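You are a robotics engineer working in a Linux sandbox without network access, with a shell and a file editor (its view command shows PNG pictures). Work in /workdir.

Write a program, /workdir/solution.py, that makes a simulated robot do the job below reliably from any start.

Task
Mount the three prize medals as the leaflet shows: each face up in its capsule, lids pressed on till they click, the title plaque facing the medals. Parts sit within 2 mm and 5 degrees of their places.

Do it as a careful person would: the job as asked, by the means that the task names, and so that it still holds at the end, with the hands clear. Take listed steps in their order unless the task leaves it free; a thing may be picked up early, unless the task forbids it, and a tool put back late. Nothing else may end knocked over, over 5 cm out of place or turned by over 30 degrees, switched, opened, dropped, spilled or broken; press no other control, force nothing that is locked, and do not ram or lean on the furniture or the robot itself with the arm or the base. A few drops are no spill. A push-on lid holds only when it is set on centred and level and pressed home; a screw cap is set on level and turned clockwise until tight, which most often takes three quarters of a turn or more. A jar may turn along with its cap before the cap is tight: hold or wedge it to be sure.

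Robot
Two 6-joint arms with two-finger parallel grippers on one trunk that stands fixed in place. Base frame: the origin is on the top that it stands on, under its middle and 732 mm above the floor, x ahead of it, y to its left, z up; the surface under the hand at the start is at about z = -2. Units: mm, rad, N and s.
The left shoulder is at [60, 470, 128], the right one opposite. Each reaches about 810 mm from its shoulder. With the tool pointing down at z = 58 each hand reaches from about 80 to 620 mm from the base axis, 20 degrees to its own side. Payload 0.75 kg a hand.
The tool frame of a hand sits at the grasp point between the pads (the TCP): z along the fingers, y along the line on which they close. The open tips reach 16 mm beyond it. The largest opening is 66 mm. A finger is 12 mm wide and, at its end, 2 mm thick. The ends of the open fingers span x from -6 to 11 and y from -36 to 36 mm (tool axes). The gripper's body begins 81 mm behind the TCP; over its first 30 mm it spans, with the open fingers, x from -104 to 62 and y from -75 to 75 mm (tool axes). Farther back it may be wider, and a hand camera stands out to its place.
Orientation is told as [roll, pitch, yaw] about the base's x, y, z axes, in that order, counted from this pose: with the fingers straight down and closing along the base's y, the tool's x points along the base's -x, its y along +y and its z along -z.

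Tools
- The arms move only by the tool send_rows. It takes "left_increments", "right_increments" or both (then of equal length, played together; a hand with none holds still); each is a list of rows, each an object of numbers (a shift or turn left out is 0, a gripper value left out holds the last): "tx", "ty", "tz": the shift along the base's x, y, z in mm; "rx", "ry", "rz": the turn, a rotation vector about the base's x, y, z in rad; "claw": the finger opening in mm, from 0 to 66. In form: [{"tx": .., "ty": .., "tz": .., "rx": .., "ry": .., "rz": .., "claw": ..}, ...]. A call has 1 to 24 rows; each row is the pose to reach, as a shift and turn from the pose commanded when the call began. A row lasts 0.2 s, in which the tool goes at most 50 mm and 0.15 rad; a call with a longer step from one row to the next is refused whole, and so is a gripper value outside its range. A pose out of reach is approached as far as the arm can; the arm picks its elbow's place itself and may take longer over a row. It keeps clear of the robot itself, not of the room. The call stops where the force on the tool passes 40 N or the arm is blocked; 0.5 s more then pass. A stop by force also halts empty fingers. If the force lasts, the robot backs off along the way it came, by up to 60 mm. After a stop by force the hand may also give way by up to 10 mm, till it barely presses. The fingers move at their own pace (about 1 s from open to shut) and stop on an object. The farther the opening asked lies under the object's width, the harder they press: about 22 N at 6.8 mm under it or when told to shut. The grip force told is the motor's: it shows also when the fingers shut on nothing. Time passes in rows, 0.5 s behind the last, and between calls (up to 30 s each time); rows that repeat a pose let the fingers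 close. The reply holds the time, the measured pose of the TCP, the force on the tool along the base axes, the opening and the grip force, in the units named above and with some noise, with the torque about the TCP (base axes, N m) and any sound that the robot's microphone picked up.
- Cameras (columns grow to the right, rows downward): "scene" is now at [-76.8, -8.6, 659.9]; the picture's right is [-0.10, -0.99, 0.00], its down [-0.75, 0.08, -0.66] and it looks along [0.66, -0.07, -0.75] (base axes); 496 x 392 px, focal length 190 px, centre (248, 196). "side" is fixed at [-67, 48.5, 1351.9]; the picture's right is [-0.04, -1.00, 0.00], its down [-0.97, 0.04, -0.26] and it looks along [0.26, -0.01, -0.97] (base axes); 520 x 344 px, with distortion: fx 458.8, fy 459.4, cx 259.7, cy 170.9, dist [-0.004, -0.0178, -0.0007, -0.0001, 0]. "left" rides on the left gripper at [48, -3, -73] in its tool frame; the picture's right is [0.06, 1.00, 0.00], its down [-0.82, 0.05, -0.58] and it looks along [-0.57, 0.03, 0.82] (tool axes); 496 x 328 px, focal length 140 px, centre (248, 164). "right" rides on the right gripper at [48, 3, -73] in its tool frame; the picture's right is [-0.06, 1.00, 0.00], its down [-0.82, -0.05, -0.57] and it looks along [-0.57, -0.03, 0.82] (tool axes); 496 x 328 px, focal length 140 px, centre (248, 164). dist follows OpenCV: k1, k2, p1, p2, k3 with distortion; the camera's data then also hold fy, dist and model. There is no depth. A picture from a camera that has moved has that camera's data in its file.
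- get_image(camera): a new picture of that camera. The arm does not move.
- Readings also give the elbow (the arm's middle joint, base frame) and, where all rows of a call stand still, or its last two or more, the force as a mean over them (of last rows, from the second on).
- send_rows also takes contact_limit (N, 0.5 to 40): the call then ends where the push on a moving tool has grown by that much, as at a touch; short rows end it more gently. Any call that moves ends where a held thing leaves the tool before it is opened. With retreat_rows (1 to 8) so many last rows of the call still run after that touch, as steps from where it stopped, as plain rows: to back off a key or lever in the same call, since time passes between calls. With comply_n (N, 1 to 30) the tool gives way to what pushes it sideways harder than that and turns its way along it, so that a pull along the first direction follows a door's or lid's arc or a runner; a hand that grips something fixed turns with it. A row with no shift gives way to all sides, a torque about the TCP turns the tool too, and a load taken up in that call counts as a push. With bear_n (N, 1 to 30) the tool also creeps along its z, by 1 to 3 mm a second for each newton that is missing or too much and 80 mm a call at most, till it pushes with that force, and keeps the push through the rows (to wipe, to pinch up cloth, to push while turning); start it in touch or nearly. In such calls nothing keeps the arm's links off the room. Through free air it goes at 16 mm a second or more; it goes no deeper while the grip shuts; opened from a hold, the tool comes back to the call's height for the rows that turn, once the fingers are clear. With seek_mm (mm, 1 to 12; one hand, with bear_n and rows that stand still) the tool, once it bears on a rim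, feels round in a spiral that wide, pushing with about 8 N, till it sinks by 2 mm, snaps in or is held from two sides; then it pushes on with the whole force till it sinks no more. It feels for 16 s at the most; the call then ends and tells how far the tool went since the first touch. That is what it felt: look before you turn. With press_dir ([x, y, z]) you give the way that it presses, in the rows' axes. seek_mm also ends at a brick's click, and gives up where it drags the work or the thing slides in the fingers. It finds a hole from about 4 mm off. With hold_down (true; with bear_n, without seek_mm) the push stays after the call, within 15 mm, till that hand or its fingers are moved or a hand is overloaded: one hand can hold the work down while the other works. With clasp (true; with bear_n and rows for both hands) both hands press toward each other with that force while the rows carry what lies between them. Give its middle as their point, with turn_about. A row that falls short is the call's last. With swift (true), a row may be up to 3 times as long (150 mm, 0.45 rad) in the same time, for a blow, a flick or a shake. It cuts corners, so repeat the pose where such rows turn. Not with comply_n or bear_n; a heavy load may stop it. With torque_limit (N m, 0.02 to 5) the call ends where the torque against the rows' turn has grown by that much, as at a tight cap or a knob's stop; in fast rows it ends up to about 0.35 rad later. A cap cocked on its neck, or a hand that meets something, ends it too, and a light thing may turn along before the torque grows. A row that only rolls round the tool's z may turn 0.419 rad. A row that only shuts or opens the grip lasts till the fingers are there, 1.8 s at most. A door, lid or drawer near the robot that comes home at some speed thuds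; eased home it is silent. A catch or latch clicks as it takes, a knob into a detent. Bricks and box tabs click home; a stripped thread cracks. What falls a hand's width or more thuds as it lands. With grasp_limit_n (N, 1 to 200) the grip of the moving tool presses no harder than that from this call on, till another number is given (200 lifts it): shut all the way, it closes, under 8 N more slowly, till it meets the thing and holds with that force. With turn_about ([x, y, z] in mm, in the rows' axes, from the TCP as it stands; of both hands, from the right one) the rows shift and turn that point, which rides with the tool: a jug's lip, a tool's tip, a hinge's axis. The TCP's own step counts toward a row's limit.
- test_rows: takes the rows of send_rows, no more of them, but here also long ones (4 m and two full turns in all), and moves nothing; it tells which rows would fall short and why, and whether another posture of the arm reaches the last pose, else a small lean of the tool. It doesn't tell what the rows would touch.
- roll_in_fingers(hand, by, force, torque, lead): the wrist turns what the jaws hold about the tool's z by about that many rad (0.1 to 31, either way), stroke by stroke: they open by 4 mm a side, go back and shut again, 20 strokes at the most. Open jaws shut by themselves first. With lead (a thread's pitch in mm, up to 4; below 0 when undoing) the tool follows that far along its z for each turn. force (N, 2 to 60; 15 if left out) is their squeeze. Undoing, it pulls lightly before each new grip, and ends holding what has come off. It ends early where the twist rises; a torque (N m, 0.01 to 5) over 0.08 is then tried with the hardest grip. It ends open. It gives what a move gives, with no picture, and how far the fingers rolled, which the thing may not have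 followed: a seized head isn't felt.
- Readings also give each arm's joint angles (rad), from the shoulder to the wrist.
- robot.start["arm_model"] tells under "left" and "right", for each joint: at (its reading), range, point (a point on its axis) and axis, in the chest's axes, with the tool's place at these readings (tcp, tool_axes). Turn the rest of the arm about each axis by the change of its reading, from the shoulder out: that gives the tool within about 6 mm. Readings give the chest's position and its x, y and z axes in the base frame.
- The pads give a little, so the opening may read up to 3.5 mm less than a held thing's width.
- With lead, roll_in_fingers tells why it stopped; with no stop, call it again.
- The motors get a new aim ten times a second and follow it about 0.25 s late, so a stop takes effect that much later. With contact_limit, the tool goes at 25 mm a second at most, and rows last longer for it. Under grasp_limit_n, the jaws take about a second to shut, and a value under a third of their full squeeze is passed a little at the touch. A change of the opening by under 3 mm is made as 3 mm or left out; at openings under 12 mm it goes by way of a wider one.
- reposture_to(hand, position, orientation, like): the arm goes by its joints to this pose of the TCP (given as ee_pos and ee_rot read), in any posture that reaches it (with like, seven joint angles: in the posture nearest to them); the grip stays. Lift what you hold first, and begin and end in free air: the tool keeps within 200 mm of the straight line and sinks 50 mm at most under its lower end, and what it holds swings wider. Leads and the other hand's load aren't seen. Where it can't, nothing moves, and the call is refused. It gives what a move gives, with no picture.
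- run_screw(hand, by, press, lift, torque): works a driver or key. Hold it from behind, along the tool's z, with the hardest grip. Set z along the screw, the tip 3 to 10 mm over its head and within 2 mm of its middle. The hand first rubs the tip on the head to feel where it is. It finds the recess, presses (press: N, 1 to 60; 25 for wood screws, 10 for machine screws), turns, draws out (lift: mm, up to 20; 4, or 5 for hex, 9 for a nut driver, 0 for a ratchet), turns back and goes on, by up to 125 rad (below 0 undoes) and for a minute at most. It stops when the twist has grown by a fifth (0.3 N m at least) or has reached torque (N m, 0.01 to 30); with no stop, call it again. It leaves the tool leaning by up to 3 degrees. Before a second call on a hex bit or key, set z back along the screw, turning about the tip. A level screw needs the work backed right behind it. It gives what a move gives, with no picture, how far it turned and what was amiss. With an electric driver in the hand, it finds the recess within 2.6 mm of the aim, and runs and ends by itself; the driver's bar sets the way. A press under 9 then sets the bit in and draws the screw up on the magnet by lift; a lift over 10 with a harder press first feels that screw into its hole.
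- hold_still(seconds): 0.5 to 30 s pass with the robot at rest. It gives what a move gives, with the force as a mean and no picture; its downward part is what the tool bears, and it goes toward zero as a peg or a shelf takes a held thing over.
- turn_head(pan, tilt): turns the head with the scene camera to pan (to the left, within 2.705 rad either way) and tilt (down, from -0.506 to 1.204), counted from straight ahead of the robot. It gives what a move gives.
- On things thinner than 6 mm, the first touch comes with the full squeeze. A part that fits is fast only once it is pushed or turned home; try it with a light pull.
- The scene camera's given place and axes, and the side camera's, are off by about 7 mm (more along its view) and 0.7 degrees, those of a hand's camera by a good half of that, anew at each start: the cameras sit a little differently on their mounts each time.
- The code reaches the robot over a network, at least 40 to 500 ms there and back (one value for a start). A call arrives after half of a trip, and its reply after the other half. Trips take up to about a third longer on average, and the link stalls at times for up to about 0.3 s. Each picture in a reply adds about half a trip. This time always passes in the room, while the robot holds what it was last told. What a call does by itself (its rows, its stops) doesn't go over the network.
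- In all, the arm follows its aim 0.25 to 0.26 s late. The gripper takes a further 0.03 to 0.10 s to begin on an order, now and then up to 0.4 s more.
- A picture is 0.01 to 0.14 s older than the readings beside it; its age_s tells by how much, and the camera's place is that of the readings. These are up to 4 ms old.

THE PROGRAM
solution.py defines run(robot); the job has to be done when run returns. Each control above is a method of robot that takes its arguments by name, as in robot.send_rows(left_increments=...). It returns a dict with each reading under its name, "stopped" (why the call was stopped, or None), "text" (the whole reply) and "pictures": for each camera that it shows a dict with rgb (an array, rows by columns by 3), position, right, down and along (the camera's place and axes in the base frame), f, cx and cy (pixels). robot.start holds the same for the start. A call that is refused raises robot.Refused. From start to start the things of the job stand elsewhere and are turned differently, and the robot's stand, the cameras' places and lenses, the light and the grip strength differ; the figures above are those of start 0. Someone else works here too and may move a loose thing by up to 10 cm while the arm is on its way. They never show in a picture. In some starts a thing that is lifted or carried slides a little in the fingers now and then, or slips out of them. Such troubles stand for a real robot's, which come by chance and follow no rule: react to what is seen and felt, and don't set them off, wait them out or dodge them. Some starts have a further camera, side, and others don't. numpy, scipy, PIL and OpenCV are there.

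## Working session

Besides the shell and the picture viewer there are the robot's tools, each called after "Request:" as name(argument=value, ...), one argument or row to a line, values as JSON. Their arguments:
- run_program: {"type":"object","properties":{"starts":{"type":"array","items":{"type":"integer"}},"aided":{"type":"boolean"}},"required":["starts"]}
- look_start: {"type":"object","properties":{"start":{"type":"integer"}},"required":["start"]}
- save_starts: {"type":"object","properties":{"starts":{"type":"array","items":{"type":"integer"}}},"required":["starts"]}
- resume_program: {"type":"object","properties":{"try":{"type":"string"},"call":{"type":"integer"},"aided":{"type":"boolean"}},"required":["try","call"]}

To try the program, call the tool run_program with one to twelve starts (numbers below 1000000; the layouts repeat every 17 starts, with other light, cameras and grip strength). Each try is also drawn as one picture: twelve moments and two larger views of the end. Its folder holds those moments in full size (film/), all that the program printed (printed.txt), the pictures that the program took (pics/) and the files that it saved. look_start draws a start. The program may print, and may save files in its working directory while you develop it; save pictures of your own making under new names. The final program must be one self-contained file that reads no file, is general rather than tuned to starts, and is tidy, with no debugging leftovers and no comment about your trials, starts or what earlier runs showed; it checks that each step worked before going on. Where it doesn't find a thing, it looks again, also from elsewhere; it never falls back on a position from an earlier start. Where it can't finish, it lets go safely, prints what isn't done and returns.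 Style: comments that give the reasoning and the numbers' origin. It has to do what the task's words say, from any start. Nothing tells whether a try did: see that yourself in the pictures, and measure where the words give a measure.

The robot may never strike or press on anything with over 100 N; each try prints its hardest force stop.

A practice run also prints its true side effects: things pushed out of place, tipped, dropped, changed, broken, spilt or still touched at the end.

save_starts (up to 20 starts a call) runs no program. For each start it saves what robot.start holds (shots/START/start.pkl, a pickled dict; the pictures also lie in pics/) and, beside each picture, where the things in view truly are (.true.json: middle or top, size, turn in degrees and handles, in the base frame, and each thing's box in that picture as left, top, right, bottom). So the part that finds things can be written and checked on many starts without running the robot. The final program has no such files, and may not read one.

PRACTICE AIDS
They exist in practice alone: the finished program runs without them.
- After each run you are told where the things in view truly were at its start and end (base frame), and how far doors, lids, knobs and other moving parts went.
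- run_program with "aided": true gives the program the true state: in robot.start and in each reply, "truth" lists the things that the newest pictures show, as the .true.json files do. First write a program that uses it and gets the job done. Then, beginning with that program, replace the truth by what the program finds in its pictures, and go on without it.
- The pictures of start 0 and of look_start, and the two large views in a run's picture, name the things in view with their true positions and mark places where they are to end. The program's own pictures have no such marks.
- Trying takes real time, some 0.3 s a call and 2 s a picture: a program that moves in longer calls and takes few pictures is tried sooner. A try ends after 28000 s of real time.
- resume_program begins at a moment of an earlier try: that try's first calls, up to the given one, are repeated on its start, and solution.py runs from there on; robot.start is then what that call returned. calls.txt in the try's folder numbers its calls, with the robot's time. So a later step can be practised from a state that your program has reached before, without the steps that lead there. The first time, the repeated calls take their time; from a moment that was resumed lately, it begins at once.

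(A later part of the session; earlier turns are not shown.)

```bash
cd /workdir && ls && cat mk.sh && cat t_drop.py && wc -l p*.py
```

```text
arm0.py
arm1.py
ba.py
ba2.py
ba3.py
ba4.py
by.py
c1.py
cal.py
cl.py
dev.py
e.py
ed.py
em.py
f.sh
fa.py
face_large.npy
face_medium.npy
face_small.npy
faces0.pkl
faces1.pkl
faces2.pkl
faces3.pkl
fb.py
fin.py
fing.pkl
fing.py
id.py
keep
kin.py
lf.py
mk.sh
mont.py
nt.sh
o1.txt
o2.txt
o3.txt
old
ov.py
p1_geom.py
p2_vision.py
p3_arm.py
p4_job.py
pics
pl.py
rec.py
res.py
runs
sh.py
shots
solution.py
st.py
st2.py
start0
t.py
t10.py
t2.py
t3.py
t4.py
t5.py
t6.py
t7.py
t8.py
t9.py
t_drop.py
t_flip.py
t_lid.py
t_plq.py
t_run.py
tab.pkl
tr.py
v
w1.py
w2.py
w3.py
w4.py
w5.py
w6.py
w7.py
w8.py
w9.py
x1.py
x2.py
x3.py
x4.py
x5.py
x6.py
y1.py
y2.pkl
y2.py
y3.py
y4.py
y5.py
y6.py
y7.py
z1.py
z2.py
z3.py
z4.py
cat p1_geom.py p2_vision.py p3_arm.py p4_job.py "$@" rec.py > solution.py


_carry, _send = Job.carry, Arm.send
_rng = [None]
def _carry2(self, arm, target):
    if _rng[0] is None: _rng[0] = np.random.default_rng(int(abs(self.robot.start['left_ee_pos'][0] * 10 + self.robot.start['right_ee_pos'][1] * 1000)))
    arm.drop = not getattr(arm.part, 'dropped', False) and arm.part.kind != 'capsule'
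    arm.part.dropped = True
    _carry(self, arm, target)
def _send2(self, commands, claw=None, **options):
    if not getattr(self, 'drop', False): return _send(self, commands, claw, **options)
    self.drop = False
    k = int(_rng[0].integers(1, min(len(commands) - 1, 22)))
    rows = self.rows((commands + commands[-1:] * 2)[:k + 2])
    for row in list(rows.values())[0][k:]: row['claw'] = min(66, self.part.width + 10)
    self.read(self.robot.send_rows(**rows))
    self.read(self.robot.send_rows(**{self.side + '_increments': [{'tz': 0.0}]}))
    self.command = None
    raise Trouble('TEST left the tool row %d of %d' % (k, len(commands)))
Job.carry, Arm.send = _carry2, _send2
  123 p1_geom.py
  461 p2_vision.py
  315 p3_arm.py
  799 p4_job.py
    8 pl.py
 1706 total
```

```bash
cd /workdir && cat p4_job.py
```

```text
class Job:
    """The leaflet's steps: cups into the sockets, medals into the cups, lids on, plaque into the slot."""

    # How far the fingertips reach down a part's side. On a medal they must leave
    # enough of its 5 mm free for it to enter the cup before they meet the rim.
    OVERLAP = {"cup": 7.0, "lid": 5.0, "medal": 3.2, "capsule": 6.5, "plaque": 12.0}
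    # As a part enters its seat: by how many mm one edge leads the middle, and keeps off the wall.
    SLANT = {"cup": 2.5, "lid": 2.5, "medal": 2.5, "capsule": 2.8, "plaque": 5.0}
    CLEAR = {"cup": 1.3, "lid": -1.3, "medal": 1.2, "capsule": 1.3, "plaque": 4.0}
    FLIP_LEANS = (0.6, -0.45)  # rad, either way: the gripper's body stays 30 mm over the tips
    GRIP = 12  # N: gentle on the thin capsules; the metal parts get the full squeeze
    TRAVEL_Z = 72.0  # empty fingertips clear the stand's load (48 mm) here
    # What stands round the board, kept clear of with a margin: x and y range, height.
    NEIGHBOURS = (((210, 500, 223, 465), 70), ((300, 500, 223, 465), 115), ((210, 500, -445, -285), 120),
                  ((-50, 130, 490, 700), 160), ((-50, 130, -700, -490), 160))
    # Parts in plain view score 0.25 to 0.38. Chance matches stay under 0.26 in a few views and
    # under 0.18 in many. When nothing better turns up, a weaker match is worth a close look.
    STRONG, FAIR, WEAK = 0.26, 0.18, 0.11

    def __init__(self, robot):
        self.robot = robot
        self.arms = [Arm(robot, "left"), Arm(robot, "right")]
        self.parts = [Medal(size) if kind == "medal" else Disc(kind, size)
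                      for kind in ("cup", "medal", "lid", "capsule") for size in ("large", "small", "medium")]
        self.parts.append(Plaque())
        self.clicks = 0

    def of_kind(self, kind, part):
        return next(other for other in self.parts if (other.kind, other.size) == (kind, part.size))

    def known(self, *ignored):
        return [part for part in self.parts if part.pose is not None and part not in ignored]

    # ---- Seeing ----

    def look(self, arm):
        view = arm.picture()
        if arm.part:
            arm.part.pose = arm.tool(view.q) @ arm.held
        arm.locate(view, [part.hull(part.pose) for part in self.known()])
        return view

    def calibrate(self):
        """Find the stand, learn each arm's errors from views of it, and find the parts in the same views."""
        for arm in self.arms:
            arm.sync(arm.rest)
            arm.parked = True
        for pan, slope in ((None, None), (0.0, 0.85), (0.2, 0.95), (-0.2, 0.75)):
            if pan is not None:
                self.robot.turn_head(pan=pan, tilt=slope)
            stand, share = find_stand(View(self.robot.get_image(camera="scene")["pictures"]["scene"]))
            note('stand', share)  #D
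            if share > 0.5:
                break
        else:
            raise Trouble("the stand is not to be seen")
        survey = []
        for arm in self.arms:
            arm.base, views = inv(stand), []
            self.call(arm)
            for x, y, z, yaw in ((-45, 190, 170, 0), (30, 110, 90, -0.8), (40, 100, 80, 0.4),
                                 (55, 210, 170, 0), (150, 215, 170, 0)):
                arm.move(hand((x, arm.sign * y, z), arm.sign * yaw), claw=66)
                views.append(arm.picture())
            arm.learn(views)
            note(arm.side, arm.state[:6] * 57.3, arm.state[16:19], [v.info for v in views])  #D
            survey, stand = survey + views, inv(arm.frame(arm.state))
        for v in survey: keep('survey', v)  #D
        self.find(survey, [part for part in self.parts if part.kind != "capsule"], self.FAIR)

    def poses(self, part):
        """How a part would lie at each place. Once carried, it may have fallen on a loose part or pushed that away."""
        def support(points, loose):
            tops = [np.where(other.distance(points - other.pose[:3, 3]) < 0, other.pose[2, 3] + other.height, TABLE_Z)
                    for other in self.known(part) if other.seated or loose]
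            return np.max(tops + [ground(points)], 0)

        poses = [part.resting(lambda points: support(points, loose)) for loose in {False, part.handled}]
        return np.unique(np.vstack(poses), axis=0) if part.handled else poses[0]

    def vacant(self, part, places):
        """Whether the part could be at each place: beside the known things, or on a part but off its middle."""
        apart = [~inside(box, places) for box, _ in self.NEIGHBOURS]
        for other in self.known(part):
            upon = other.seated | (places[:, 2] > other.pose[2, 3] + 3)
            apart.append(np.where(upon, norm(places[:, :2] - other.pose[:2, 3], axis=1) > 5,
                                  other.distance(apply(inv(other.pose), places)) > 0.3 * part.width + 2))
        return np.all(apart, 0)

    def screened(self, view, part):
        """The view without the mounted cups, if a cup or lid is sought: their rims look like its own."""
        view = copy.deepcopy(view)
        for other in self.known(part):
            if part.kind in ("cup", "lid") and other.kind in ("cup", "capsule") and other.seated:
                view.hide(view.project(other.hull(other.pose)), 1)
        return view

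    def candidates(self, part, views):
        """The four best matches of a part as (value, part, fit). Places where it was sought in vain count less."""
        poses, views = self.poses(part), [self.screened(view, part) for view in views]
        scores = part.match(views, poses) * self.vacant(part, poses[:, :3, 3])
        for _ in range(4):
            guess = poses[scores.argmax()]
            near = sorted((view for view in views if view.sees(view.project(part.hull(guess))).mean() > 0.35),
                          key=lambda view: -part.worth(apply(inv(guess), view.camera[:3, 3])))[:3]
            if near:
                fit = part.fit(near, guess, (4, 4, *part.LOOSE), (3, 2, 2))
                if tilt(guess) == 0 and tilt(fit.pose) < 0.08 and abs(fit.x[2]) < 3:  # flat on what is under it
                    fit.pose = level(np.r_[fit.pose[:2, 3], guess[2, 3]], heading(fit.pose))
                if fit.share > 0.4:  # a leaning part may lie too far from all tried poses to score well at one
                    score = (scores.max() + max(scores.max(), part.match(views, fit.pose[None])[0])) / 2
                    yield score + fit.strength - 0.03 * part.misses(guess), part, fit
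            scores[norm(poses[:, :2, 3] - guess[:2, 3], axis=1) < 20] = 0

    def find(self, views, parts, least):
        """Give the missing parts their poses. Their rings are much alike, so the best matches choose first."""
        while parts:
            matches = [match for part in parts for match in self.candidates(part, views)]
            for value, part, fit in sorted(matches, key=lambda match: -match[0]):
                if part.pose is None and value > least and self.vacant(part, fit.pose[None, :3, 3])[0]:
                    part.pose = fit.pose
                    note('found', part.name, value, fit.share, *versus(self, part))  #D
            missing = [part for part in parts if part.pose is None]
            parts = missing if len(missing) < len(parts) else []

    def search(self, part):
        """Look for a missing part from where the hand is, from above, then from lower down and farther out."""
        views, part.fell, part.face_down = [], False, None
        for spots in ((), ((-140, 130, 170), (-45, 190, 170), (55, 210, 170), (150, 215, 170)),
                      ((-90, 120, 120), (20, 80, 120), (110, 110, 120),
                       (150, 300, 130), (60, 350, 130), (-60, 310, 130))):
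            for arm in sorted(self.arms, key=lambda arm: arm.parked)[:2 if spots else 1]:
                self.call(arm)
                arm.rise(self.TRAVEL_Z)
                for tool in [hand((x, arm.sign * y, z), 0) for x, y, z in spots] or [shifted(arm.tool(), 10 * UP)]:
                    if self.effort(arm, tool, 66, []) < 6 and arm.keeps_clear(tool):
                        arm.move(tool, claw=66)
                        views.append(self.look(arm))
                        keep('search', views[-1])  #D
                missing = [other for other in self.parts
                           if other is part or other.pose is None and not other.seated and other.kind != "capsule"]
                self.find(views, missing, self.FAIR if len(views) > 5 else self.STRONG)
                if part.pose is not None:
                    return
        if part.handled and part.kind != "cup":  # in its own seat it hardly shows, so that is felt for once more
            part.pose, part.fell, part.handled = level(self.seat(part)[0]), True, False
            return
        self.find(views, [part], self.WEAK)
        if part.pose is None:
            raise Hopeless("it is not to be found")

    def measure(self, part, views, spread, reaches):
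        """Refit a part at rest. One that lies flat has the height of what it lies on."""
        views = [self.screened(view, part) for view in views]
        fit = part.fit(views, part.pose, (spread, spread, *part.LOOSE), reaches)
        x, y, z = fit.pose[:3, 3]
        support = min((TABLE_Z, 0.0, PEG_Z, FLOOR_Z, FELT_Z), key=lambda height: abs(height - z))
        note('  free fit', fit.pose[:3, 3], tilt(fit.pose) * 57.3, fit.share)  #D
        if tilt(fit.pose) < 0.08 and abs(support - z) < 2.2:
            guess = level((x, y, support), heading(fit.pose))
            fit = part.fit(views, guess, (1.5, 1.5, 0.3, 0.003, 0.003, part.LOOSE[3]), (2, 2))
        note('  measure', fit.share, fit.hits, *versus(self, part, fit.pose), views[-1].info)  #D
        keep('measure', views[-1], rim(part, fit.pose, views[-1]), name=part.name, fit=fit.pose)  #D
        if fit.share < 0.4:
            part.lose()
            raise Trouble("it is not where it was")
        part.pose = fit.pose

    def check_hold(self, arm):
        """The pads give, so a held part reads up to 3.5 mm narrower than it is."""
        if not arm.part.width - 3.6 < arm.width < arm.part.width + 1.5:
            raise Trouble("it is not in the fingers")

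    def measure_held(self, arm):
        """Refit the part in the fingers."""
        self.check_hold(arm)
        part, view = arm.part, self.screened(self.look(arm), arm.part)
        pivot = UP * (part.height - self.OVERLAP[part.kind] / 2)
        placed = part.in_fingers(view, view.tool @ arm.held, arm.grip_yaw, pivot)
        before = arm.held  #D
        if placed is not None:
            arm.held = inv(view.tool) @ placed
        part.pose = view.tool @ arm.held
        note('  held', arm.held[:3, 3], 'd', gap(before, arm.held)[[0, 2, 4]] * (1, 1, 57.3), placed is not None, *versus(self, part), view.info)  #D
        keep('held', view, rim(part, part.pose, view))  #D

    # ---- Planning ----

    def relief(self, points, ignored, room=5):
        """The height of whatever lies under the points, with some room round the parts."""
        heights = [np.where(inside(RACK, points), RACK_Z, ground(points))]
        heights += [np.where(inside(box, points), top, TABLE_Z) for box, top in self.NEIGHBOURS]
        # The leaflet leans back by 20 degrees. Its foot is 185 mm or more behind the stand, and behind the parts.
        foot = max([185] + [part.hull(part.pose)[:, 0].max() for part in self.known() if part.pose[1, 3] < 245])
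        heights.append(np.where(abs(points[:, 1] + 30) < 255, (points[:, 0] - foot) / 0.364 + TABLE_Z, TABLE_Z))
        for part in self.known(*ignored):
            beside = part.distance(apply(inv(part.pose), np.c_[points[:, :2], np.full(len(points), part.pose[2, 3])]))
            beside -= part.height * np.sin(tilt(part.pose))
            heights.append(np.where(beside < room, part.hull(part.pose)[:, 2].max(), TABLE_Z))
        return np.max(heights, 0)

    def free(self, place, part):
        """Whether there is room for a part and the open fingers at a place."""
        around = np.mgrid[-60:61:4, -60:61:4, 0:1].reshape(3, -1).T
        return self.relief(place + around[part.distance(around) < 15], [part]).max() <= place[2]

    def effort(self, arm, tool, opening, ignored):
        """How awkward a pose of the hand is; 1 is as bad as one more handing over."""
        try:
            q = arm.joints(tool)
        except Trouble:
            return np.inf
        fingers = [(x, side * (opening / 2 + y), z) for side in (1, -1) for x, y, z in
                   ((-1.5, 0, 15.5), (8, 0, 15.5), (-1.5, 2.3, 15.5), (8, 2.3, 15.5), (3, 4, 11), (-4, 6.5, 5),
                    (10, 6.5, 5), (-11, 2, -10), (14, 14, -10), (-15, 25, -40), (15, 25, -40),
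                    (-20, 42, -60), (0, 42, -60), (20, 42, -60))]
        body = [(x, side * y, -75) for side in (1, -1) for x, y in
                ((-110, 28), (-70, 28), (68, 22), (28, 80), (0, 80), (-28, 80))]
        points = apply(tool, fingers + body)
        # The hand comes down some millimetres off its aim, so near misses count too, the nearer the more.
        scatter, weights = np.vstack([(0, 0, 0), ring(8) * 2, ring(8) * 4.5]), np.repeat((2, 0.4, 0.2), (1, 8, 8))
        heights = self.relief((points + scatter[:, None]).reshape(-1, 3), ignored, 0).reshape(len(scatter), -1)
        clashes = np.maximum((heights + 0.8 - points[:, 2]).max(1), 0)
        mast = max(45 - norm((points - arm.frame(arm.state)[:3, 3])[:, :2], axis=1).min(), 0)  # on the base's origin
        stretch = max(1.3 - q[2], 0) / 0.45  # with the elbow straighter than 0.85 rad the tool rests millimetres off
        lock = max(0.45 - q[4], 0) / 0.2  # with the wrist straight, its two rolls have one axis
        return (np.minimum(clashes, 1) @ weights + clashes[0] / 2 + mast / 5 + stretch ** 2 + lock ** 2
                + (tilt(tool @ pose(DOWN)) / 0.6) ** 2 + (q[5] / 2.5) ** 2)

    def opening(self, arm, part, grasp):
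        """The effort of a grasp and the fingers' opening for it: wide where there is room."""
        return min((self.effort(arm, part.pose @ grasp, opening, [part]) + extra, opening)
                   for opening, extra in ((np.clip(part.width + 14, 30, 66), 0), (part.width + 7, 0.6)))

    def grasp(self, part, yaw, lean):
        """The tool's pose in the part's frame. It leans about the middle of what the pads cover.

        A medal is so thin that this has to be near the tips' lower corner, or that would meet the board.
        """
        half, corner = self.OVERLAP[part.kind] / 2, np.clip(4.5 * lean, -2.7, 2.7) * (part.kind == "medal")
        return hand((0, 0, part.height - half), yaw, lean) @ pose(position=(-corner, 0, half))

    def seat(self, part):
        """Where a part belongs, and the height at which it enters there."""
        if part.kind == "plaque":
            return np.r_[SLOT, FLOOR_Z], SLOT_Z
        if part.kind in ("cup", "capsule"):
            return np.r_[SOCKETS[part.size], FLOOR_Z], FELT_Z
        cup = self.of_kind("cup", part)
< truncated lines 252-494 >
...ne end is in the slot.
                expected = seat[2] + (0.8 if part.kind == "plaque" else 0.35) * (mouth - seat[2])
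            self.check_hold(arm)
            view = self.look(arm)
            part.pose = view.tool @ arm.held
            note('  sunk', part.pose[:3, 3] - seat, 'tips', arm.tips_z(), 'F', arm.force, *versus(self, part)); keep('sunk', view, rim(part, part.pose, view))  #D
            if part.pose[2, 3] < expected:
                self.release(arm)
                part.pose, part.fell = level(seat, spin), True
                return
            arm.move(shifted(arm.tool(), 12 * UP), speed=8)
        raise Trouble("it does not go into its seat")

    def easiest(self, point, opening, yaw=None, twist=0.0):
        """The arm that gets its empty fingertips to a point most easily, and its tool's pose there."""
        options = []
        for arm, lean in itertools.product(self.arms, (0, 0.12, 0.25)):
            tool = hand(point, arm.bearing(point) + arm.sign * twist if yaw is None else yaw, lean)
            options.append((self.effort(arm, shifted(tool, 3 * UP), opening, self.parts) + arm.parked / 2, arm, tool))
        return min(options, key=lambda option: option[0])[1:]

    def bring(self, point, opening, yaw=None, twist=0.0, within=1.5):
        """Hold empty fingertips over a point. Returns the arm and the way left down."""
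        arm, tool = self.easiest(point, opening, yaw, twist)
        self.call(arm)
        far = norm(gap(arm.tool(), tool)[:2]) > 25
        if far:
            arm.rise(self.TRAVEL_Z)
        arm.move(*[shifted(tool, (self.TRAVEL_Z - point[2]) * UP)] * int(far), shifted(tool, 18 * UP), claw=opening)
        return arm, self.hover(arm, tool @ pose(position=TIPS), pose(position=TIPS), 8, (within, within, 9, 9))

    def feel(self, part):
        """Touch the middle of a part's seat from above. Returns the arm, and by how much the top is too high."""
        top = self.seat(part)[0] + (FOAM if part.kind == "cup" else part.height) * UP
        arm, left = self.bring(top, 14, 0.0 if part.kind == "plaque" else None)
        arm.sink(left + 5)
        self.look(arm)
        note('  touch', arm.tips_z() - top[2], 'F', arm.force, *versus(self, part))  #D
        return arm, arm.tips_z() - top[2]

    def coax(self, part):
        """Close the fingers just over the cup's rim, one way and across, so that what is caught on it drops home."""
        seat, mouth = self.seat(part)
        for twist in (np.pi / 2, 0):
            arm, left = self.bring(np.r_[seat[:2], mouth + 1.8], 66, twist=twist, within=1.0)
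            arm.sink(left)
            arm.grip(part.width - 1, 5)
            arm.send([arm.command], 66, grasp_limit_n=200)
            arm.rise(55)

    def astray(self, arm, lid):
        """Whether a lid shows so far off its cup's middle that coaxing fingers would land on it."""
        arm.move(shifted(arm.tool(), (self.TRAVEL_Z - arm.tips_z()) * UP), claw=66)
        for value, _, fit in self.candidates(lid, [self.look(arm)]):
            if value > self.FAIR and 33 - lid.radius < norm(gap(lid.pose, fit.pose)[:2]) < lid.radius:
                lid.pose, lid.fell = fit.pose, False
                return True
        return False

    def centre(self, plaque):
        """Push at the plaque from both ends, so that it drops in if one end rests on the slot's."""
        for side in (1, -1):
            # With the plaque home, the shut fingers' sloping backs touch it from 51 mm off the middle.
            arm, left = self.bring(np.array([SLOT[0], side * 85.0, 38.0]), 0, 0.0, within=2.5)
            arm.sink(left)
            arm.move(shifted(arm.tool(), (SLOT[0], side * 48.0, 38.0) - apply(arm.tool(), TIPS)), speed=4)
            arm.move(shifted(arm.tool(), (0, side * 12, 0)), speed=8)
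            arm.rise(self.TRAVEL_Z)
            self.touched()
            note('  centred', *versus(self, plaque))  #D

    def read_turn(self, medal, placed):
        """By how much a medal is turned, or None if no engraving shows.

        From straight above, the polished face mirrors the black hand and hides its engraving.
        """
        scores, centre = np.zeros(360), np.r_[placed[:2, 3], 50]
        spots = [(45, 20, -0.3), (45, 80, 0), (50, 0, 0), (40, 50, 0)]  # ahead, aside and lean
        tools = {arm: [level(centre, -arm.sign * yaw) @ hand((x, arm.sign * y, 0), 0, lean)
                       for yaw in (0, 1.3) for x, y, lean in spots] for arm in self.arms}
        efforts = {arm: [self.effort(arm, shifted(tool, -8 * UP), 66, []) for tool in tools[arm]] for arm in self.arms}
        for arm in sorted(self.arms, key=lambda arm: min(efforts[arm]) + arm.parked / 2):
            for tool, effort in zip(tools[arm], efforts[arm]):
                # A clear view scores 0.5 to 0.95 at the right turn and under 0.5 elsewhere, the plain back under 0.17.
                if scores.max() < 0.6 ** 3 and effort < 2.8 and arm.keeps_clear(tool):
                    self.call(arm)
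                    arm.rise(centre[2])
                    arm.move(tool, claw=66)
                    view = self.look(arm)
                    seen = placed if medal.seated else medal.fit([view], placed, (3, 3, *medal.LOOSE), (4, 2, 2)).pose
                    one = turn_scores(view, medal, seen)  #D
                    scores += np.maximum(turn_scores(view, medal, seen), 0) ** 3
                    note('  face', arm.side, [t is tool for t in tools[arm]].index(True), (one.argmax() + 180) % 360 - 180, float(one.max()), float(np.roll(one, -one.argmax())[6:-5].max()), *versus(self, medal, seen)); keep('face', view, name=medal.name, fit=seen)  #D
        return wrap(np.radians(scores.argmax())) if scores.max() > 0.38 ** 3 else None

    def lies_face_down(self, medal):
        """The pegs hold the medals face up. One that lies elsewhere may have turned over as it fell.

        If neither side can be read, it is left as it lay, after an even number of flips.
        """
        if not medal.handled and norm((medal.pose[:3, 3] - PEGS)[:, :2], axis=1).min() < PEG_RADIUS:
            return False
        return medal.flips < 4 and self.read_turn(medal, medal.pose) is None

    def straighten(self, capsule):
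        """Grip, release and lid each turn a medal by some degrees. Turn its capsule back in the socket."""
        for _ in range(12):
            angle = self.read_turn(self.of_kind("medal", capsule), level(capsule.pose[:3, 3] + FOAM * UP))
            if angle is None:
                raise Hopeless("no engraving shows, so its medal may be face down or askew")
            if abs(angle) < np.radians(2.5):  # half of what the task allows
                return
            top = capsule.pose[:3, 3] + (capsule.height - self.OVERLAP["lid"]) * UP
            arm, left = self.bring(top, 66, 0.0, within=0.9)
            arm.sink(left)
            arm.grip(0, 6)
            note('  turn', angle * 57.3, arm.width, arm.tips_z() - top[2], *versus(self, capsule))  #D
            arm.slide(np.zeros(3), np.clip(-angle, -0.6, 0.6))
            arm.grip(66)
            arm.rise(50, 8)
            self.touched()
            if not self.stands(capsule):
                capsule.pose = None
                raise Trouble("it has left its socket")
        raise Hopeless("its medal does not come straight")

    def stands(self, part):
        """Whether a cup or capsule stands level in its socket. Where the picture leaves a doubt, it is felt for."""
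        seat = self.seat(part)[0]
        arm = min(self.arms, key=lambda arm: arm.parked)
        arm.rise(self.TRAVEL_Z)
        if norm(arm.tool()[:2, 3] - seat[:2]) > 25 or arm.width < 60:
            arm, tool = self.easiest(np.r_[seat[:2], self.TRAVEL_Z], 66)
            self.call(arm)
            arm.move(tool, claw=66)
        view = self.look(arm)
        fit = part.fit([view], level(seat), (1.5, 1.5, *part.LOOSE), (4, 2, 2))
        note('  verify', fit.share, fit.x[:3], *versus(self, part, fit.pose), view.info)  #D
        keep('verify', view, rim(part, fit.pose, view), name=part.name)  #D
        part.pose = part.fit([view], level(seat), (0.6, 0.6, 0.3, 0.002, 0.002, 0.001), (2, 2)).pose
        if fit.share > 0.5 and tilt(fit.pose) < 0.06 and norm(fit.x[:3]) < 2.2:
            return True
        if fit.share < 0.35:
            return False
        arm, excess = self.feel(part)
        arm.rise(arm.tips_z() + 18, 10)
        return abs(excess) < 1.7

    def touched(self):
        for arm in self.arms:
            arm.allow_shift()

    def press(self, arm):
        """Press on the lid under the fingertips, harder and harder, till it clicks."""
        touch = arm.q
        for force in range(6, 40, 4):
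            if self.clicked() or norm(arm.force) > 32:  # the robot itself stops at 40 N
                break
            arm.push(touch, force)
            note('  press', force, arm.force)  #D
        arm.push(touch, 0)
        self.touched()

    def clicked(self):
        return sum(arm.clicks for arm in self.arms) > self.clicks

    def sits(self, part):
        """Whether a part sits in its seat, a lid with its click.

        Seated it feels within 1 mm of its height, caught on the rim 3 mm too high, and an empty seat 5 mm too low.
        """
        if part.kind in ("cup", "capsule"):
            if not self.stands(part):
                part.pose = None
                return False
            if part.kind == "capsule":
                self.straighten(part)
            return True
        part.pose = level(self.seat(part)[0])
        for attempt in range(4):  # the outlines of the others merge with their seats', so they are felt for
            if attempt:
                (self.centre if part.kind == "plaque" else self.coax)(part)
            arm, excess = self.feel(part)
            home = -3 < excess < 1.7
            if home and part.kind == "lid":
                self.press(arm)
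            arm.rise(arm.tips_z() + 18, 10)
            if self.clicked() if part.kind == "lid" else home:
                return True
            if excess <= -3:
                part.pose = None
                return False
            if part.kind == "lid" and not home and self.astray(arm, part):
                return False
        if home and part.flips > 2:
            raise Hopeless("it does not click")
        if home:  # a lid that has turned over in a fall feels much the same, lying on the rim
            part.face_down, excess = True, self.seat(part)[1] - part.pose[2, 3]
        part.pose, part.fell = shifted(part.pose, excess * UP), False  # it is stuck there, and is taken up anew
        return False

    def recover(self):
        """Take command again after a stop. Returns the arm that still holds a part, if one does."""
        if any(arm.command is None for arm in self.arms):
            for arm in sorted(self.arms, key=lambda arm: arm.command is not None):
                arm.regain()
        for arm in self.arms:
            if arm.part:
                part, arm.part.pose = arm.part, arm.tool() @ arm.held
                try:
                    self.check_hold(arm)
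                    return arm
                except Trouble:
                    arm.part, part.fell = None, True
                    arm.rise(self.TRAVEL_Z)
                    arm.grip(66)
        return None

    def close_up(self, capsule):
        """Once its lid has clicked, the three parts are one."""
        for part in self.parts:
            if part.size == capsule.size:
                part.pose = None
        capsule.pose, capsule.fell = level(self.seat(capsule)[0]), True

    def mount(self, part):
        """Whatever goes wrong, the next round starts from where the part then is."""
        self.clicks = sum(arm.clicks for arm in self.arms)
        failed, refusals = [], 0
        for _ in range(30):
            try:
                arm = self.recover()
                if arm and refusals == 2:  # a fresh grasp may do better, or a lid's other side
                    refusals = 0
                    self.put_down(arm)
                    part.face_down = part.face_down or part.kind == "lid"
                elif arm:
                    refusals += 1
                    (self.turn_over if part.face_down else self.insert)(arm)
                elif part.pose is None:
                    self.search(part)
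                elif norm(part.pose[:2, 3] - self.seat(part)[0][:2]) < 12 and part.fell:
                    part.seated = self.sits(part)
                    if part.seated:
                        if part.kind == "lid":
                            self.close_up(self.of_kind("capsule", part))
                        return
                elif part.fell:
                    part.pose = None
                elif part.kind == "medal" and part.face_down is None:
                    part.face_down = self.lies_face_down(part)
                else:
                    arm, yaw, lean, direct = self.plan(part, failed)
                    failed.append((arm, part.pose @ self.grasp(part, yaw, lean)))
                    self.pick(arm, part, yaw, lean)
                    failed, refusals = [], 0
                    if not direct:
                        self.put_down(arm)
            except (Trouble, self.robot.Refused) as trouble:
                note('TROUBLE', part.name, repr(trouble))  #D
                continue
        raise Hopeless("every try has failed")

    def let_go(self):
        """Empty the hands safely and take them clear."""
        for _ in range(3):
            try:
                arm = self.recover()
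                if arm:
                    self.put_down(arm)
                for arm in self.arms:
                    arm.park()
                return
            except (Trouble, self.robot.Refused):
                continue

    def attempt(self, part):
        """Mount a part. If that fails, the rest of the job is still worth doing."""
        try:
            self.mount(part)
        except Hopeless as reason:
            note('HOPELESS', part.name, repr(reason))  #D
            print(f"{part.name}: {reason}")
            self.let_go()

    def mount_all(self):
        for index, part in enumerate(self.parts):
            if all(other.seated for other in self.parts[:index] if other.size == part.size):
                self.attempt(part)
        for part in self.parts:  # the later steps may have disturbed a capsule
            if part.kind == "capsule" and part.seated and not self.stands(part):
                part.pose, part.seated = None, False
                self.attempt(part)


def run(robot):
    job = Job(robot)
    robot.job = job  #D
    try:
        job.calibrate()
        job.mount_all()
    except (Trouble, robot.Refused) as trouble:
        print("Stopped:", trouble)
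    job.let_go()
    missing = [part.name for part in job.parts if not part.seated]
    print("Not done: " + ", ".join(missing) if missing else "All three medals and the plaque are mounted.")
```

```bash
cd /workdir && sed -n 250,496p p4_job.py
```

```text
            return np.r_[SOCKETS[part.size], FLOOR_Z], FELT_Z
        cup = self.of_kind("cup", part)
        return np.r_[cup.pose[:2, 3], FLOOR_Z + FOAM], FLOOR_Z + cup.height

    def entry(self, part, yaw, spin):
        """The part's pose as it meets its seat, and the way to slide it then.

        The parts have only 0.6 mm to spare all round, less than the arm's scatter. So
        the edge nearest the robot goes in first, well clear of the wall, and is slid
        to the wall before the rest follows. A lid's edge is outside its cup's wall.
        """
        seat, mouth = self.seat(part)
        ahead = turn((spin + yaw) * UP)[:, 0]
        clear = ahead * self.CLEAR[part.kind]
        rotation = turn(np.cross(ahead, UP) * self.SLANT[part.kind] / part.radius) @ turn(spin * UP)
        return pose(rotation, np.r_[seat[:2], mouth + self.SLANT[part.kind]] + clear), -2 * clear

    def best_entry(self, arm, part, grasp, yaw):
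        """The least effort of setting a part into its seat, with the yaw and spin for that entry.

        Medals and plaque keep their turn. The plaque may go in with either end first.
        """
        facing = arm.bearing(self.seat(part)[0]) - yaw
        ways = {"medal": [(yaw, 0.0)], "plaque": [(yaw, 0.0), (yaw + np.pi, 0.0)]}.get(
            part.kind, [(yaw, facing + spin) for spin in (0, -0.5, 0.5)])
        ignored = [other for other in self.parts if other.size == part.size]
        tools = [shifted(self.entry(part, *way)[0], -5 * UP) @ grasp for way in ways]
        return min((self.effort(arm, tool, part.width + 6, ignored), *way) for tool, way in zip(tools, ways))

    def best_sweep(self, arm, part):
        """The least effort of drawing a disc over the board's near edge, with the tool's first and last pose."""
        options = [(np.inf, None, None)]
        height = 0.87 * part.radius + TABLE_Z / 2  # leaning by 60 degrees, it reaches half way down the board's side
        for y in range(-270, 271, 20):
            places = [np.array([BOARD[0] + x, y, 0]) for x in (-part.radius - 5, part.radius + 15)]
            if all(self.free(place, part) for place in places):
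                tools = [hand(place + height * UP, 0, self.FLIP_LEANS[1]) for place in places]
                effort = max(self.effort(arm, tool, part.width + 6, [part]) for tool in tools)
                options.append((effort + abs(y) / 200, *tools))
        return min(options, key=lambda option: option[0])

    def plan(self, part, failed):
        """Choose arm, yaw and lean of the grasp, unlike the failed ones, and whether it goes straight to the seat."""
        options = []
        detour = 7.0 if part.face_down else {"medal": 4.0, "plaque": np.inf}.get(part.kind, 1.0)
        if tilt(part.pose) < 0.05 and norm(part.pose[:2, 3] - (-128, 0)) < 110:
            detour += 3  # it lies where both arms reach it already
        leans = (-0.25, 0.0, 0.12, 0.25, 0.37)
        if part.face_down or tilt(part.pose) > 0.2 or part.pose[0, 3] > 142:  # there leaflet and machines are near
            leans += (-0.5, 0.5, 0.6, 0.8, 1.0, 1.15)
        for arm in self.arms:
            bearing = arm.bearing(part.pose[:3, 3]) - heading(part.pose)
            yaws = bearing + np.arange(-7, 8) * 0.25 if isinstance(part, Disc) else [-arm.sign * np.pi / 2]
            for lean in leans:
                onward = None
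                if part.face_down:
                    onward = self.best_sweep(arm, part)[0] if lean == self.FLIP_LEANS[0] else np.inf
                for yaw in yaws:
                    grasp = self.grasp(part, yaw, lean)
                    cost = self.opening(arm, part, grasp)[0]
                    if cost == np.inf:
                        continue
                    cost += sum(other is arm and norm(gap(tool, part.pose @ grasp)[3:]) < 0.3 for other, tool in failed)
                    if onward is None or part.kind == "medal" and not part.face_down:
                        onward = self.best_entry(arm, part, grasp, yaw)[0]
                    options += [(cost + onward + (lean / 0.45) ** 2, arm, yaw, lean, True),
                                (cost + detour + 0.2 + (lean / 0.9) ** 2, arm, yaw, lean, False)]
        for cost, arm, yaw, lean, direct in sorted(options, key=lambda option: option[0]):
            if cost < 25 and arm.keeps_clear(part.pose @ self.grasp(part, yaw, lean)):
                note('PLAN', part.name, cost, arm.side, 'yaw', (yaw + heading(part.pose)) * 57.3, 'lean', lean, 'direct', direct)  #D
                return arm, yaw, lean, direct
        if part.misses(part.pose):
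            raise Hopeless("neither hand can take it")
        part.lose()
        raise Trouble("where no hand gets to, it may be a chance match")

    # ---- Handling ----

    def call(self, arm):
        """Only one arm is over the board at a time."""
        for other in self.arms:
            if other is not arm:
                other.park()

    def pick(self, arm, part, yaw, lean):
        grasp, planned = self.grasp(part, yaw, lean), part.pose
        self.call(arm)
        arm.rise(self.TRAVEL_Z)
        target = part.pose @ grasp
        arm.move(shifted(target, (self.TRAVEL_Z - apply(target, TIPS)[2]) * UP), claw=66)
        first = self.look(arm)
        self.measure(part, [first], 4, (8, 4, 2, 2))
        over = self.OVERLAP[part.kind] + 4  # the tips are 4 mm over the part here
        arm.move(shifted(part.pose @ grasp, (over + 8) * UP), claw=self.opening(arm, part, grasp)[1], speed=22)
        arm.trim[:] = 0
        arm.settle(shifted(part.pose @ grasp, over * UP), 8, 1.0)
        grazing = lean > 0.7  # the closest view tells most, unless the hand leans so far that it shows the part edge on
        self.measure(part, [first] * grazing + [self.look(arm)], 2, (6, 4, 2, 2))
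        change = gap(planned, part.pose)
        if norm(change[:3]) > 12 or norm(change[3:]) > 0.25:
            raise Trouble("it lies otherwise than planned")
        depth = 0.6 if part.kind == "medal" else 1.2
        for attempt in range(8):
            arm.settle(part.pose @ grasp, over + 4, 0.6)
            view = self.screened(self.look(arm), part)
            fit = part.fit([view], part.pose, (1.5, 1.5, 0.3, 0.005, 0.005, part.LOOSE[3] / 3), (3, 2, 2))
            if not grazing:
                if fit.share < 0.4:
                    raise Trouble("it does not show between the fingers")
                part.pose = fit.pose
            error = apply(inv(part.pose) @ view.tool, TIPS) - apply(grasp, TIPS)
            note('  pre', fit.x[:3], fit.share, 'err', error, 'miss', arm.miss * 1e3, 'trim', arm.trim * 1e3)  #D
            keep('pre', view, rim(part, part.pose, view))  #D
            if error[2] > 1 and arm.force[2] > 6.5:  # friction alone reads up to 4 N after a descent
                raise Trouble("a finger lands on something")
            slack = 1 + attempt / 6
            if abs(error[2]) < depth * slack and norm(error[:2]) < 1.5 * slack:
                break
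        else:
            raise Trouble("the hand does not come to rest round it")
        arm.part, arm.held, arm.grip_yaw, part.handled = part, inv(grasp), yaw, True
        arm.grip(0, 200 if part.kind in ("medal", "plaque") else self.GRIP)
        note('  grip', arm.width, 'jump', gap(view.tool, arm.tool())[:3])  #D
        free = gap(arm.held, inv(arm.tool()) @ part.pose) * (1, 0, 1, 0, 1, 0)  # the pads set the other three
        arm.held = pose(turn(free[3:]) @ arm.held[:3, :3], arm.held[:3, 3] + free[:3])
        self.check_hold(arm)
        arm.move(shifted(arm.tool(), 25 * UP), speed=12)
        self.measure_held(arm)

    def carry(self, arm, target):
        """To 14 mm over the target, and no higher on the way than needed: a part that slips falls less far."""
        part, start = arm.part, arm.tool()
        hulls = [part.hull(tool @ arm.held) for tool in (start, target)]
        sweep = np.vstack([hulls[0] + (hulls[1] - hulls[0]) * share for share in np.linspace(0, 1, 60)])
        height = self.relief(sweep, [part]).max() + 12
        lifts = [max(height - hull[:, 2].min(), least) for hull, least in zip(hulls, (0, 14))]
        arm.move(shifted(start, lifts[0] * UP), shifted(target, lifts[1] * UP), shifted(target, 14 * UP), speed=24)
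        self.measure_held(arm)

    def release(self, arm):
        """Open with the weight off the tips and leave straight up. The plaque tips easily, so it gets more room."""
        arm.grip(np.clip(arm.part.width + 6, 20, 66), ease=0.5)
        arm.part = None
        self.touched()
        arm.move(shifted(arm.tool(), 14 * UP), speed=8)
        arm.move(shifted(arm.tool(), max(self.TRAVEL_Z - apply(arm.tool(), TIPS)[2], 15) * UP), claw=66)

    def put_down(self, arm):
        """Lay the part before the board, where both arms reach it. Metal shows only on the board, so it goes there."""
        part = arm.part
        other = self.arms[arm is self.arms[0]]
        axis = arm.held[:3, 2]
        lean = np.clip(np.arctan2(-axis[0], -axis[2]), -0.25, 0.45)
        options, metal = [], part.kind in ("medal", "plaque")
        places = [(-128, y, TABLE_Z) for y in range(-100, 101, 25)]
        places += [(x, y, 0) for x in range(-20, 131, 30) for y in range(-255, 256, 30) if metal]
        for place in np.array(places):
            if not self.free(place, part):
                continue
            yaw = -arm.sign * np.pi / 2 if part.kind == "plaque" else arm.bearing(place)  # the text keeps its way
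            tool = hand(place + UP * part.height, yaw, lean)
            onward = self.effort(other, hand(place + UP * part.height, other.bearing(place), 0.1), 66, [part])
            cost = self.effort(arm, tool, 66, [part]) + min(onward, 5) + abs(place[1]) / 1000
            options.append((cost + 10 * (metal and place[2] < 0), tool, place[2]))
        if not options:
            raise Trouble("there is no room to put it down")
        _, target, floor = min(options, key=lambda option: option[0])

        def clearance(tool):
            return part.hull(tool @ arm.held)[:, 2].min() - floor

        self.carry(arm, shifted(target, -clearance(target) * UP))
        arm.move(shifted(target, (4 - clearance(target)) * UP), speed=12)
        self.measure_held(arm)
        arm.sink(clearance(arm.tool()) + 1.5)
        placed = arm.tool() @ arm.held
        self.release(arm)
        part.pose = level(np.r_[placed[:2, 3], floor], heading(placed))
        self.measure(part, [self.look(arm)], 4, (8, 4, 2, 2))

    def turn_over(self, arm):
        """Turn the held medal or lid by 60 degrees with the wrist, and by the rest between the pads.

        For that it is drawn onto the board so low that its lower edge catches on the board's side.
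        """
        part = arm.part
        effort, start, end = self.best_sweep(arm, part)
        if effort > 10:
            raise Trouble("there is no room to turn it over")
        self.carry(arm, start)
        arm.grip(0, 6)
        arm.move(start, speed=8)
        note('  flip', apply(arm.tool(), TIPS), arm.width, 'F', arm.force); keep('flip', self.look(arm)); note('  ', *versus(self, part))  #D
        arm.move(end, speed=5)
        note('  flip', apply(arm.tool(), TIPS), arm.width, 'F', arm.force); keep('flip', self.look(arm)); note('  ', *versus(self, part))  #D
        self.release(arm)
        part.pose, part.flips = None, part.flips + 1

    def hover(self, arm, goal, held, height, limits=(0.8, 0.8, 0.06, 9)):
        """Bring a pose that rides on the hand to rest over the goal, so that sinking takes it there.

        limits are the errors in x, y, lean and yaw that will do. Returns the way left down.
        """
        arm.trim[:] = 0
        for attempt in range(9):
            line = arm.sink_line(goal[:3, 3])
            arm.settle(shifted(goal, -height * line) @ inv(held), 8, max(0.8 / (attempt + 1), 0.25))
            view = self.look(arm)
            error = gap(goal, view.tool @ held)
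            left = error[2]
            error[:3] += line * left
            if arm.part: keep('hover', view, rim(arm.part, view.tool @ held, view)); note('  hover', error[:2], left, error[3:] * 57.3, *versus(self, arm.part, view.tool @ held), view.info)  #D
            miss = norm(error[[0, 1, 3, 4, 5]] / np.repeat(limits, (1, 1, 2, 1)))
            if miss < 1 + attempt / 10 and abs(left - height) < 3:
                return left
        raise Trouble("the hand does not come to rest over the seat")

    def insert(self, arm):
        """Set the held part into its seat and let go of it."""
        part = arm.part
        seat, mouth = self.seat(part)
        # The plaque is measured beside the slot, which has its colour. Across the slot, no slant helps it.
        beside, limits = ((25, 0, 0), (0.4, 2.0, 0.04, 0.012)) if part.kind == "plaque" else (0, (0.8, 0.8, 0.06, 9))
        # What the pictures cannot tell is tried out: each new attempt aims a little to another side.
        for aside, back in ((0, 0), (0.6, 0), (-0.6, 0), (0, -0.4), (0, 0.4), (1.2, 0), (-1.2, 0)):
            _, yaw, spin = self.best_entry(arm, part, inv(arm.held), arm.grip_yaw)
            self.carry(arm, shifted(self.entry(part, yaw, spin)[0], beside) @ inv(arm.held))
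            if part.askew:
                raise Trouble("it has to be set down and taken anew")
            _, yaw, spin = self.best_entry(arm, part, inv(arm.held), arm.grip_yaw)  # now that it is measured anew
            goal, slide = self.entry(part, yaw, spin)
            arm.move(shifted(goal, 12 * UP) @ inv(arm.held), speed=15)
            aim = shifted(goal, aside * np.cross(UP, unit(slide)) + back * slide)
            left = self.hover(arm, aim, arm.held, 3, limits)
            if part.kind == "medal":  # it drops the last bit, for the tips must stay off the rim
                arm.sink(min(left + 4.5, arm.tips_z() - mouth - 0.4))
                arm.slide(slide)
                expected = mouth + 1.5
            else:
                arm.sink(left + self.SLANT[part.kind] + 0.5)
                note('  bite', (arm.tool() @ arm.held)[:3, 3] - goal[:3, 3], 'F', arm.force)  #D
                arm.slide(slide)
                note('  slid', (arm.tool() @ arm.held)[:3, 3] - goal[:3, 3], 'of', slide, 'F', arm.force)  #D
                arm.sink(mouth - seat[2] + 4)
                # With one edge caught a disc gets half way. The plaque is safe once one end is in the slot.
                expected = seat[2] + (0.8 if part.kind == "plaque" else 0.35) * (mouth - seat[2])
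            self.check_hold(arm)
```

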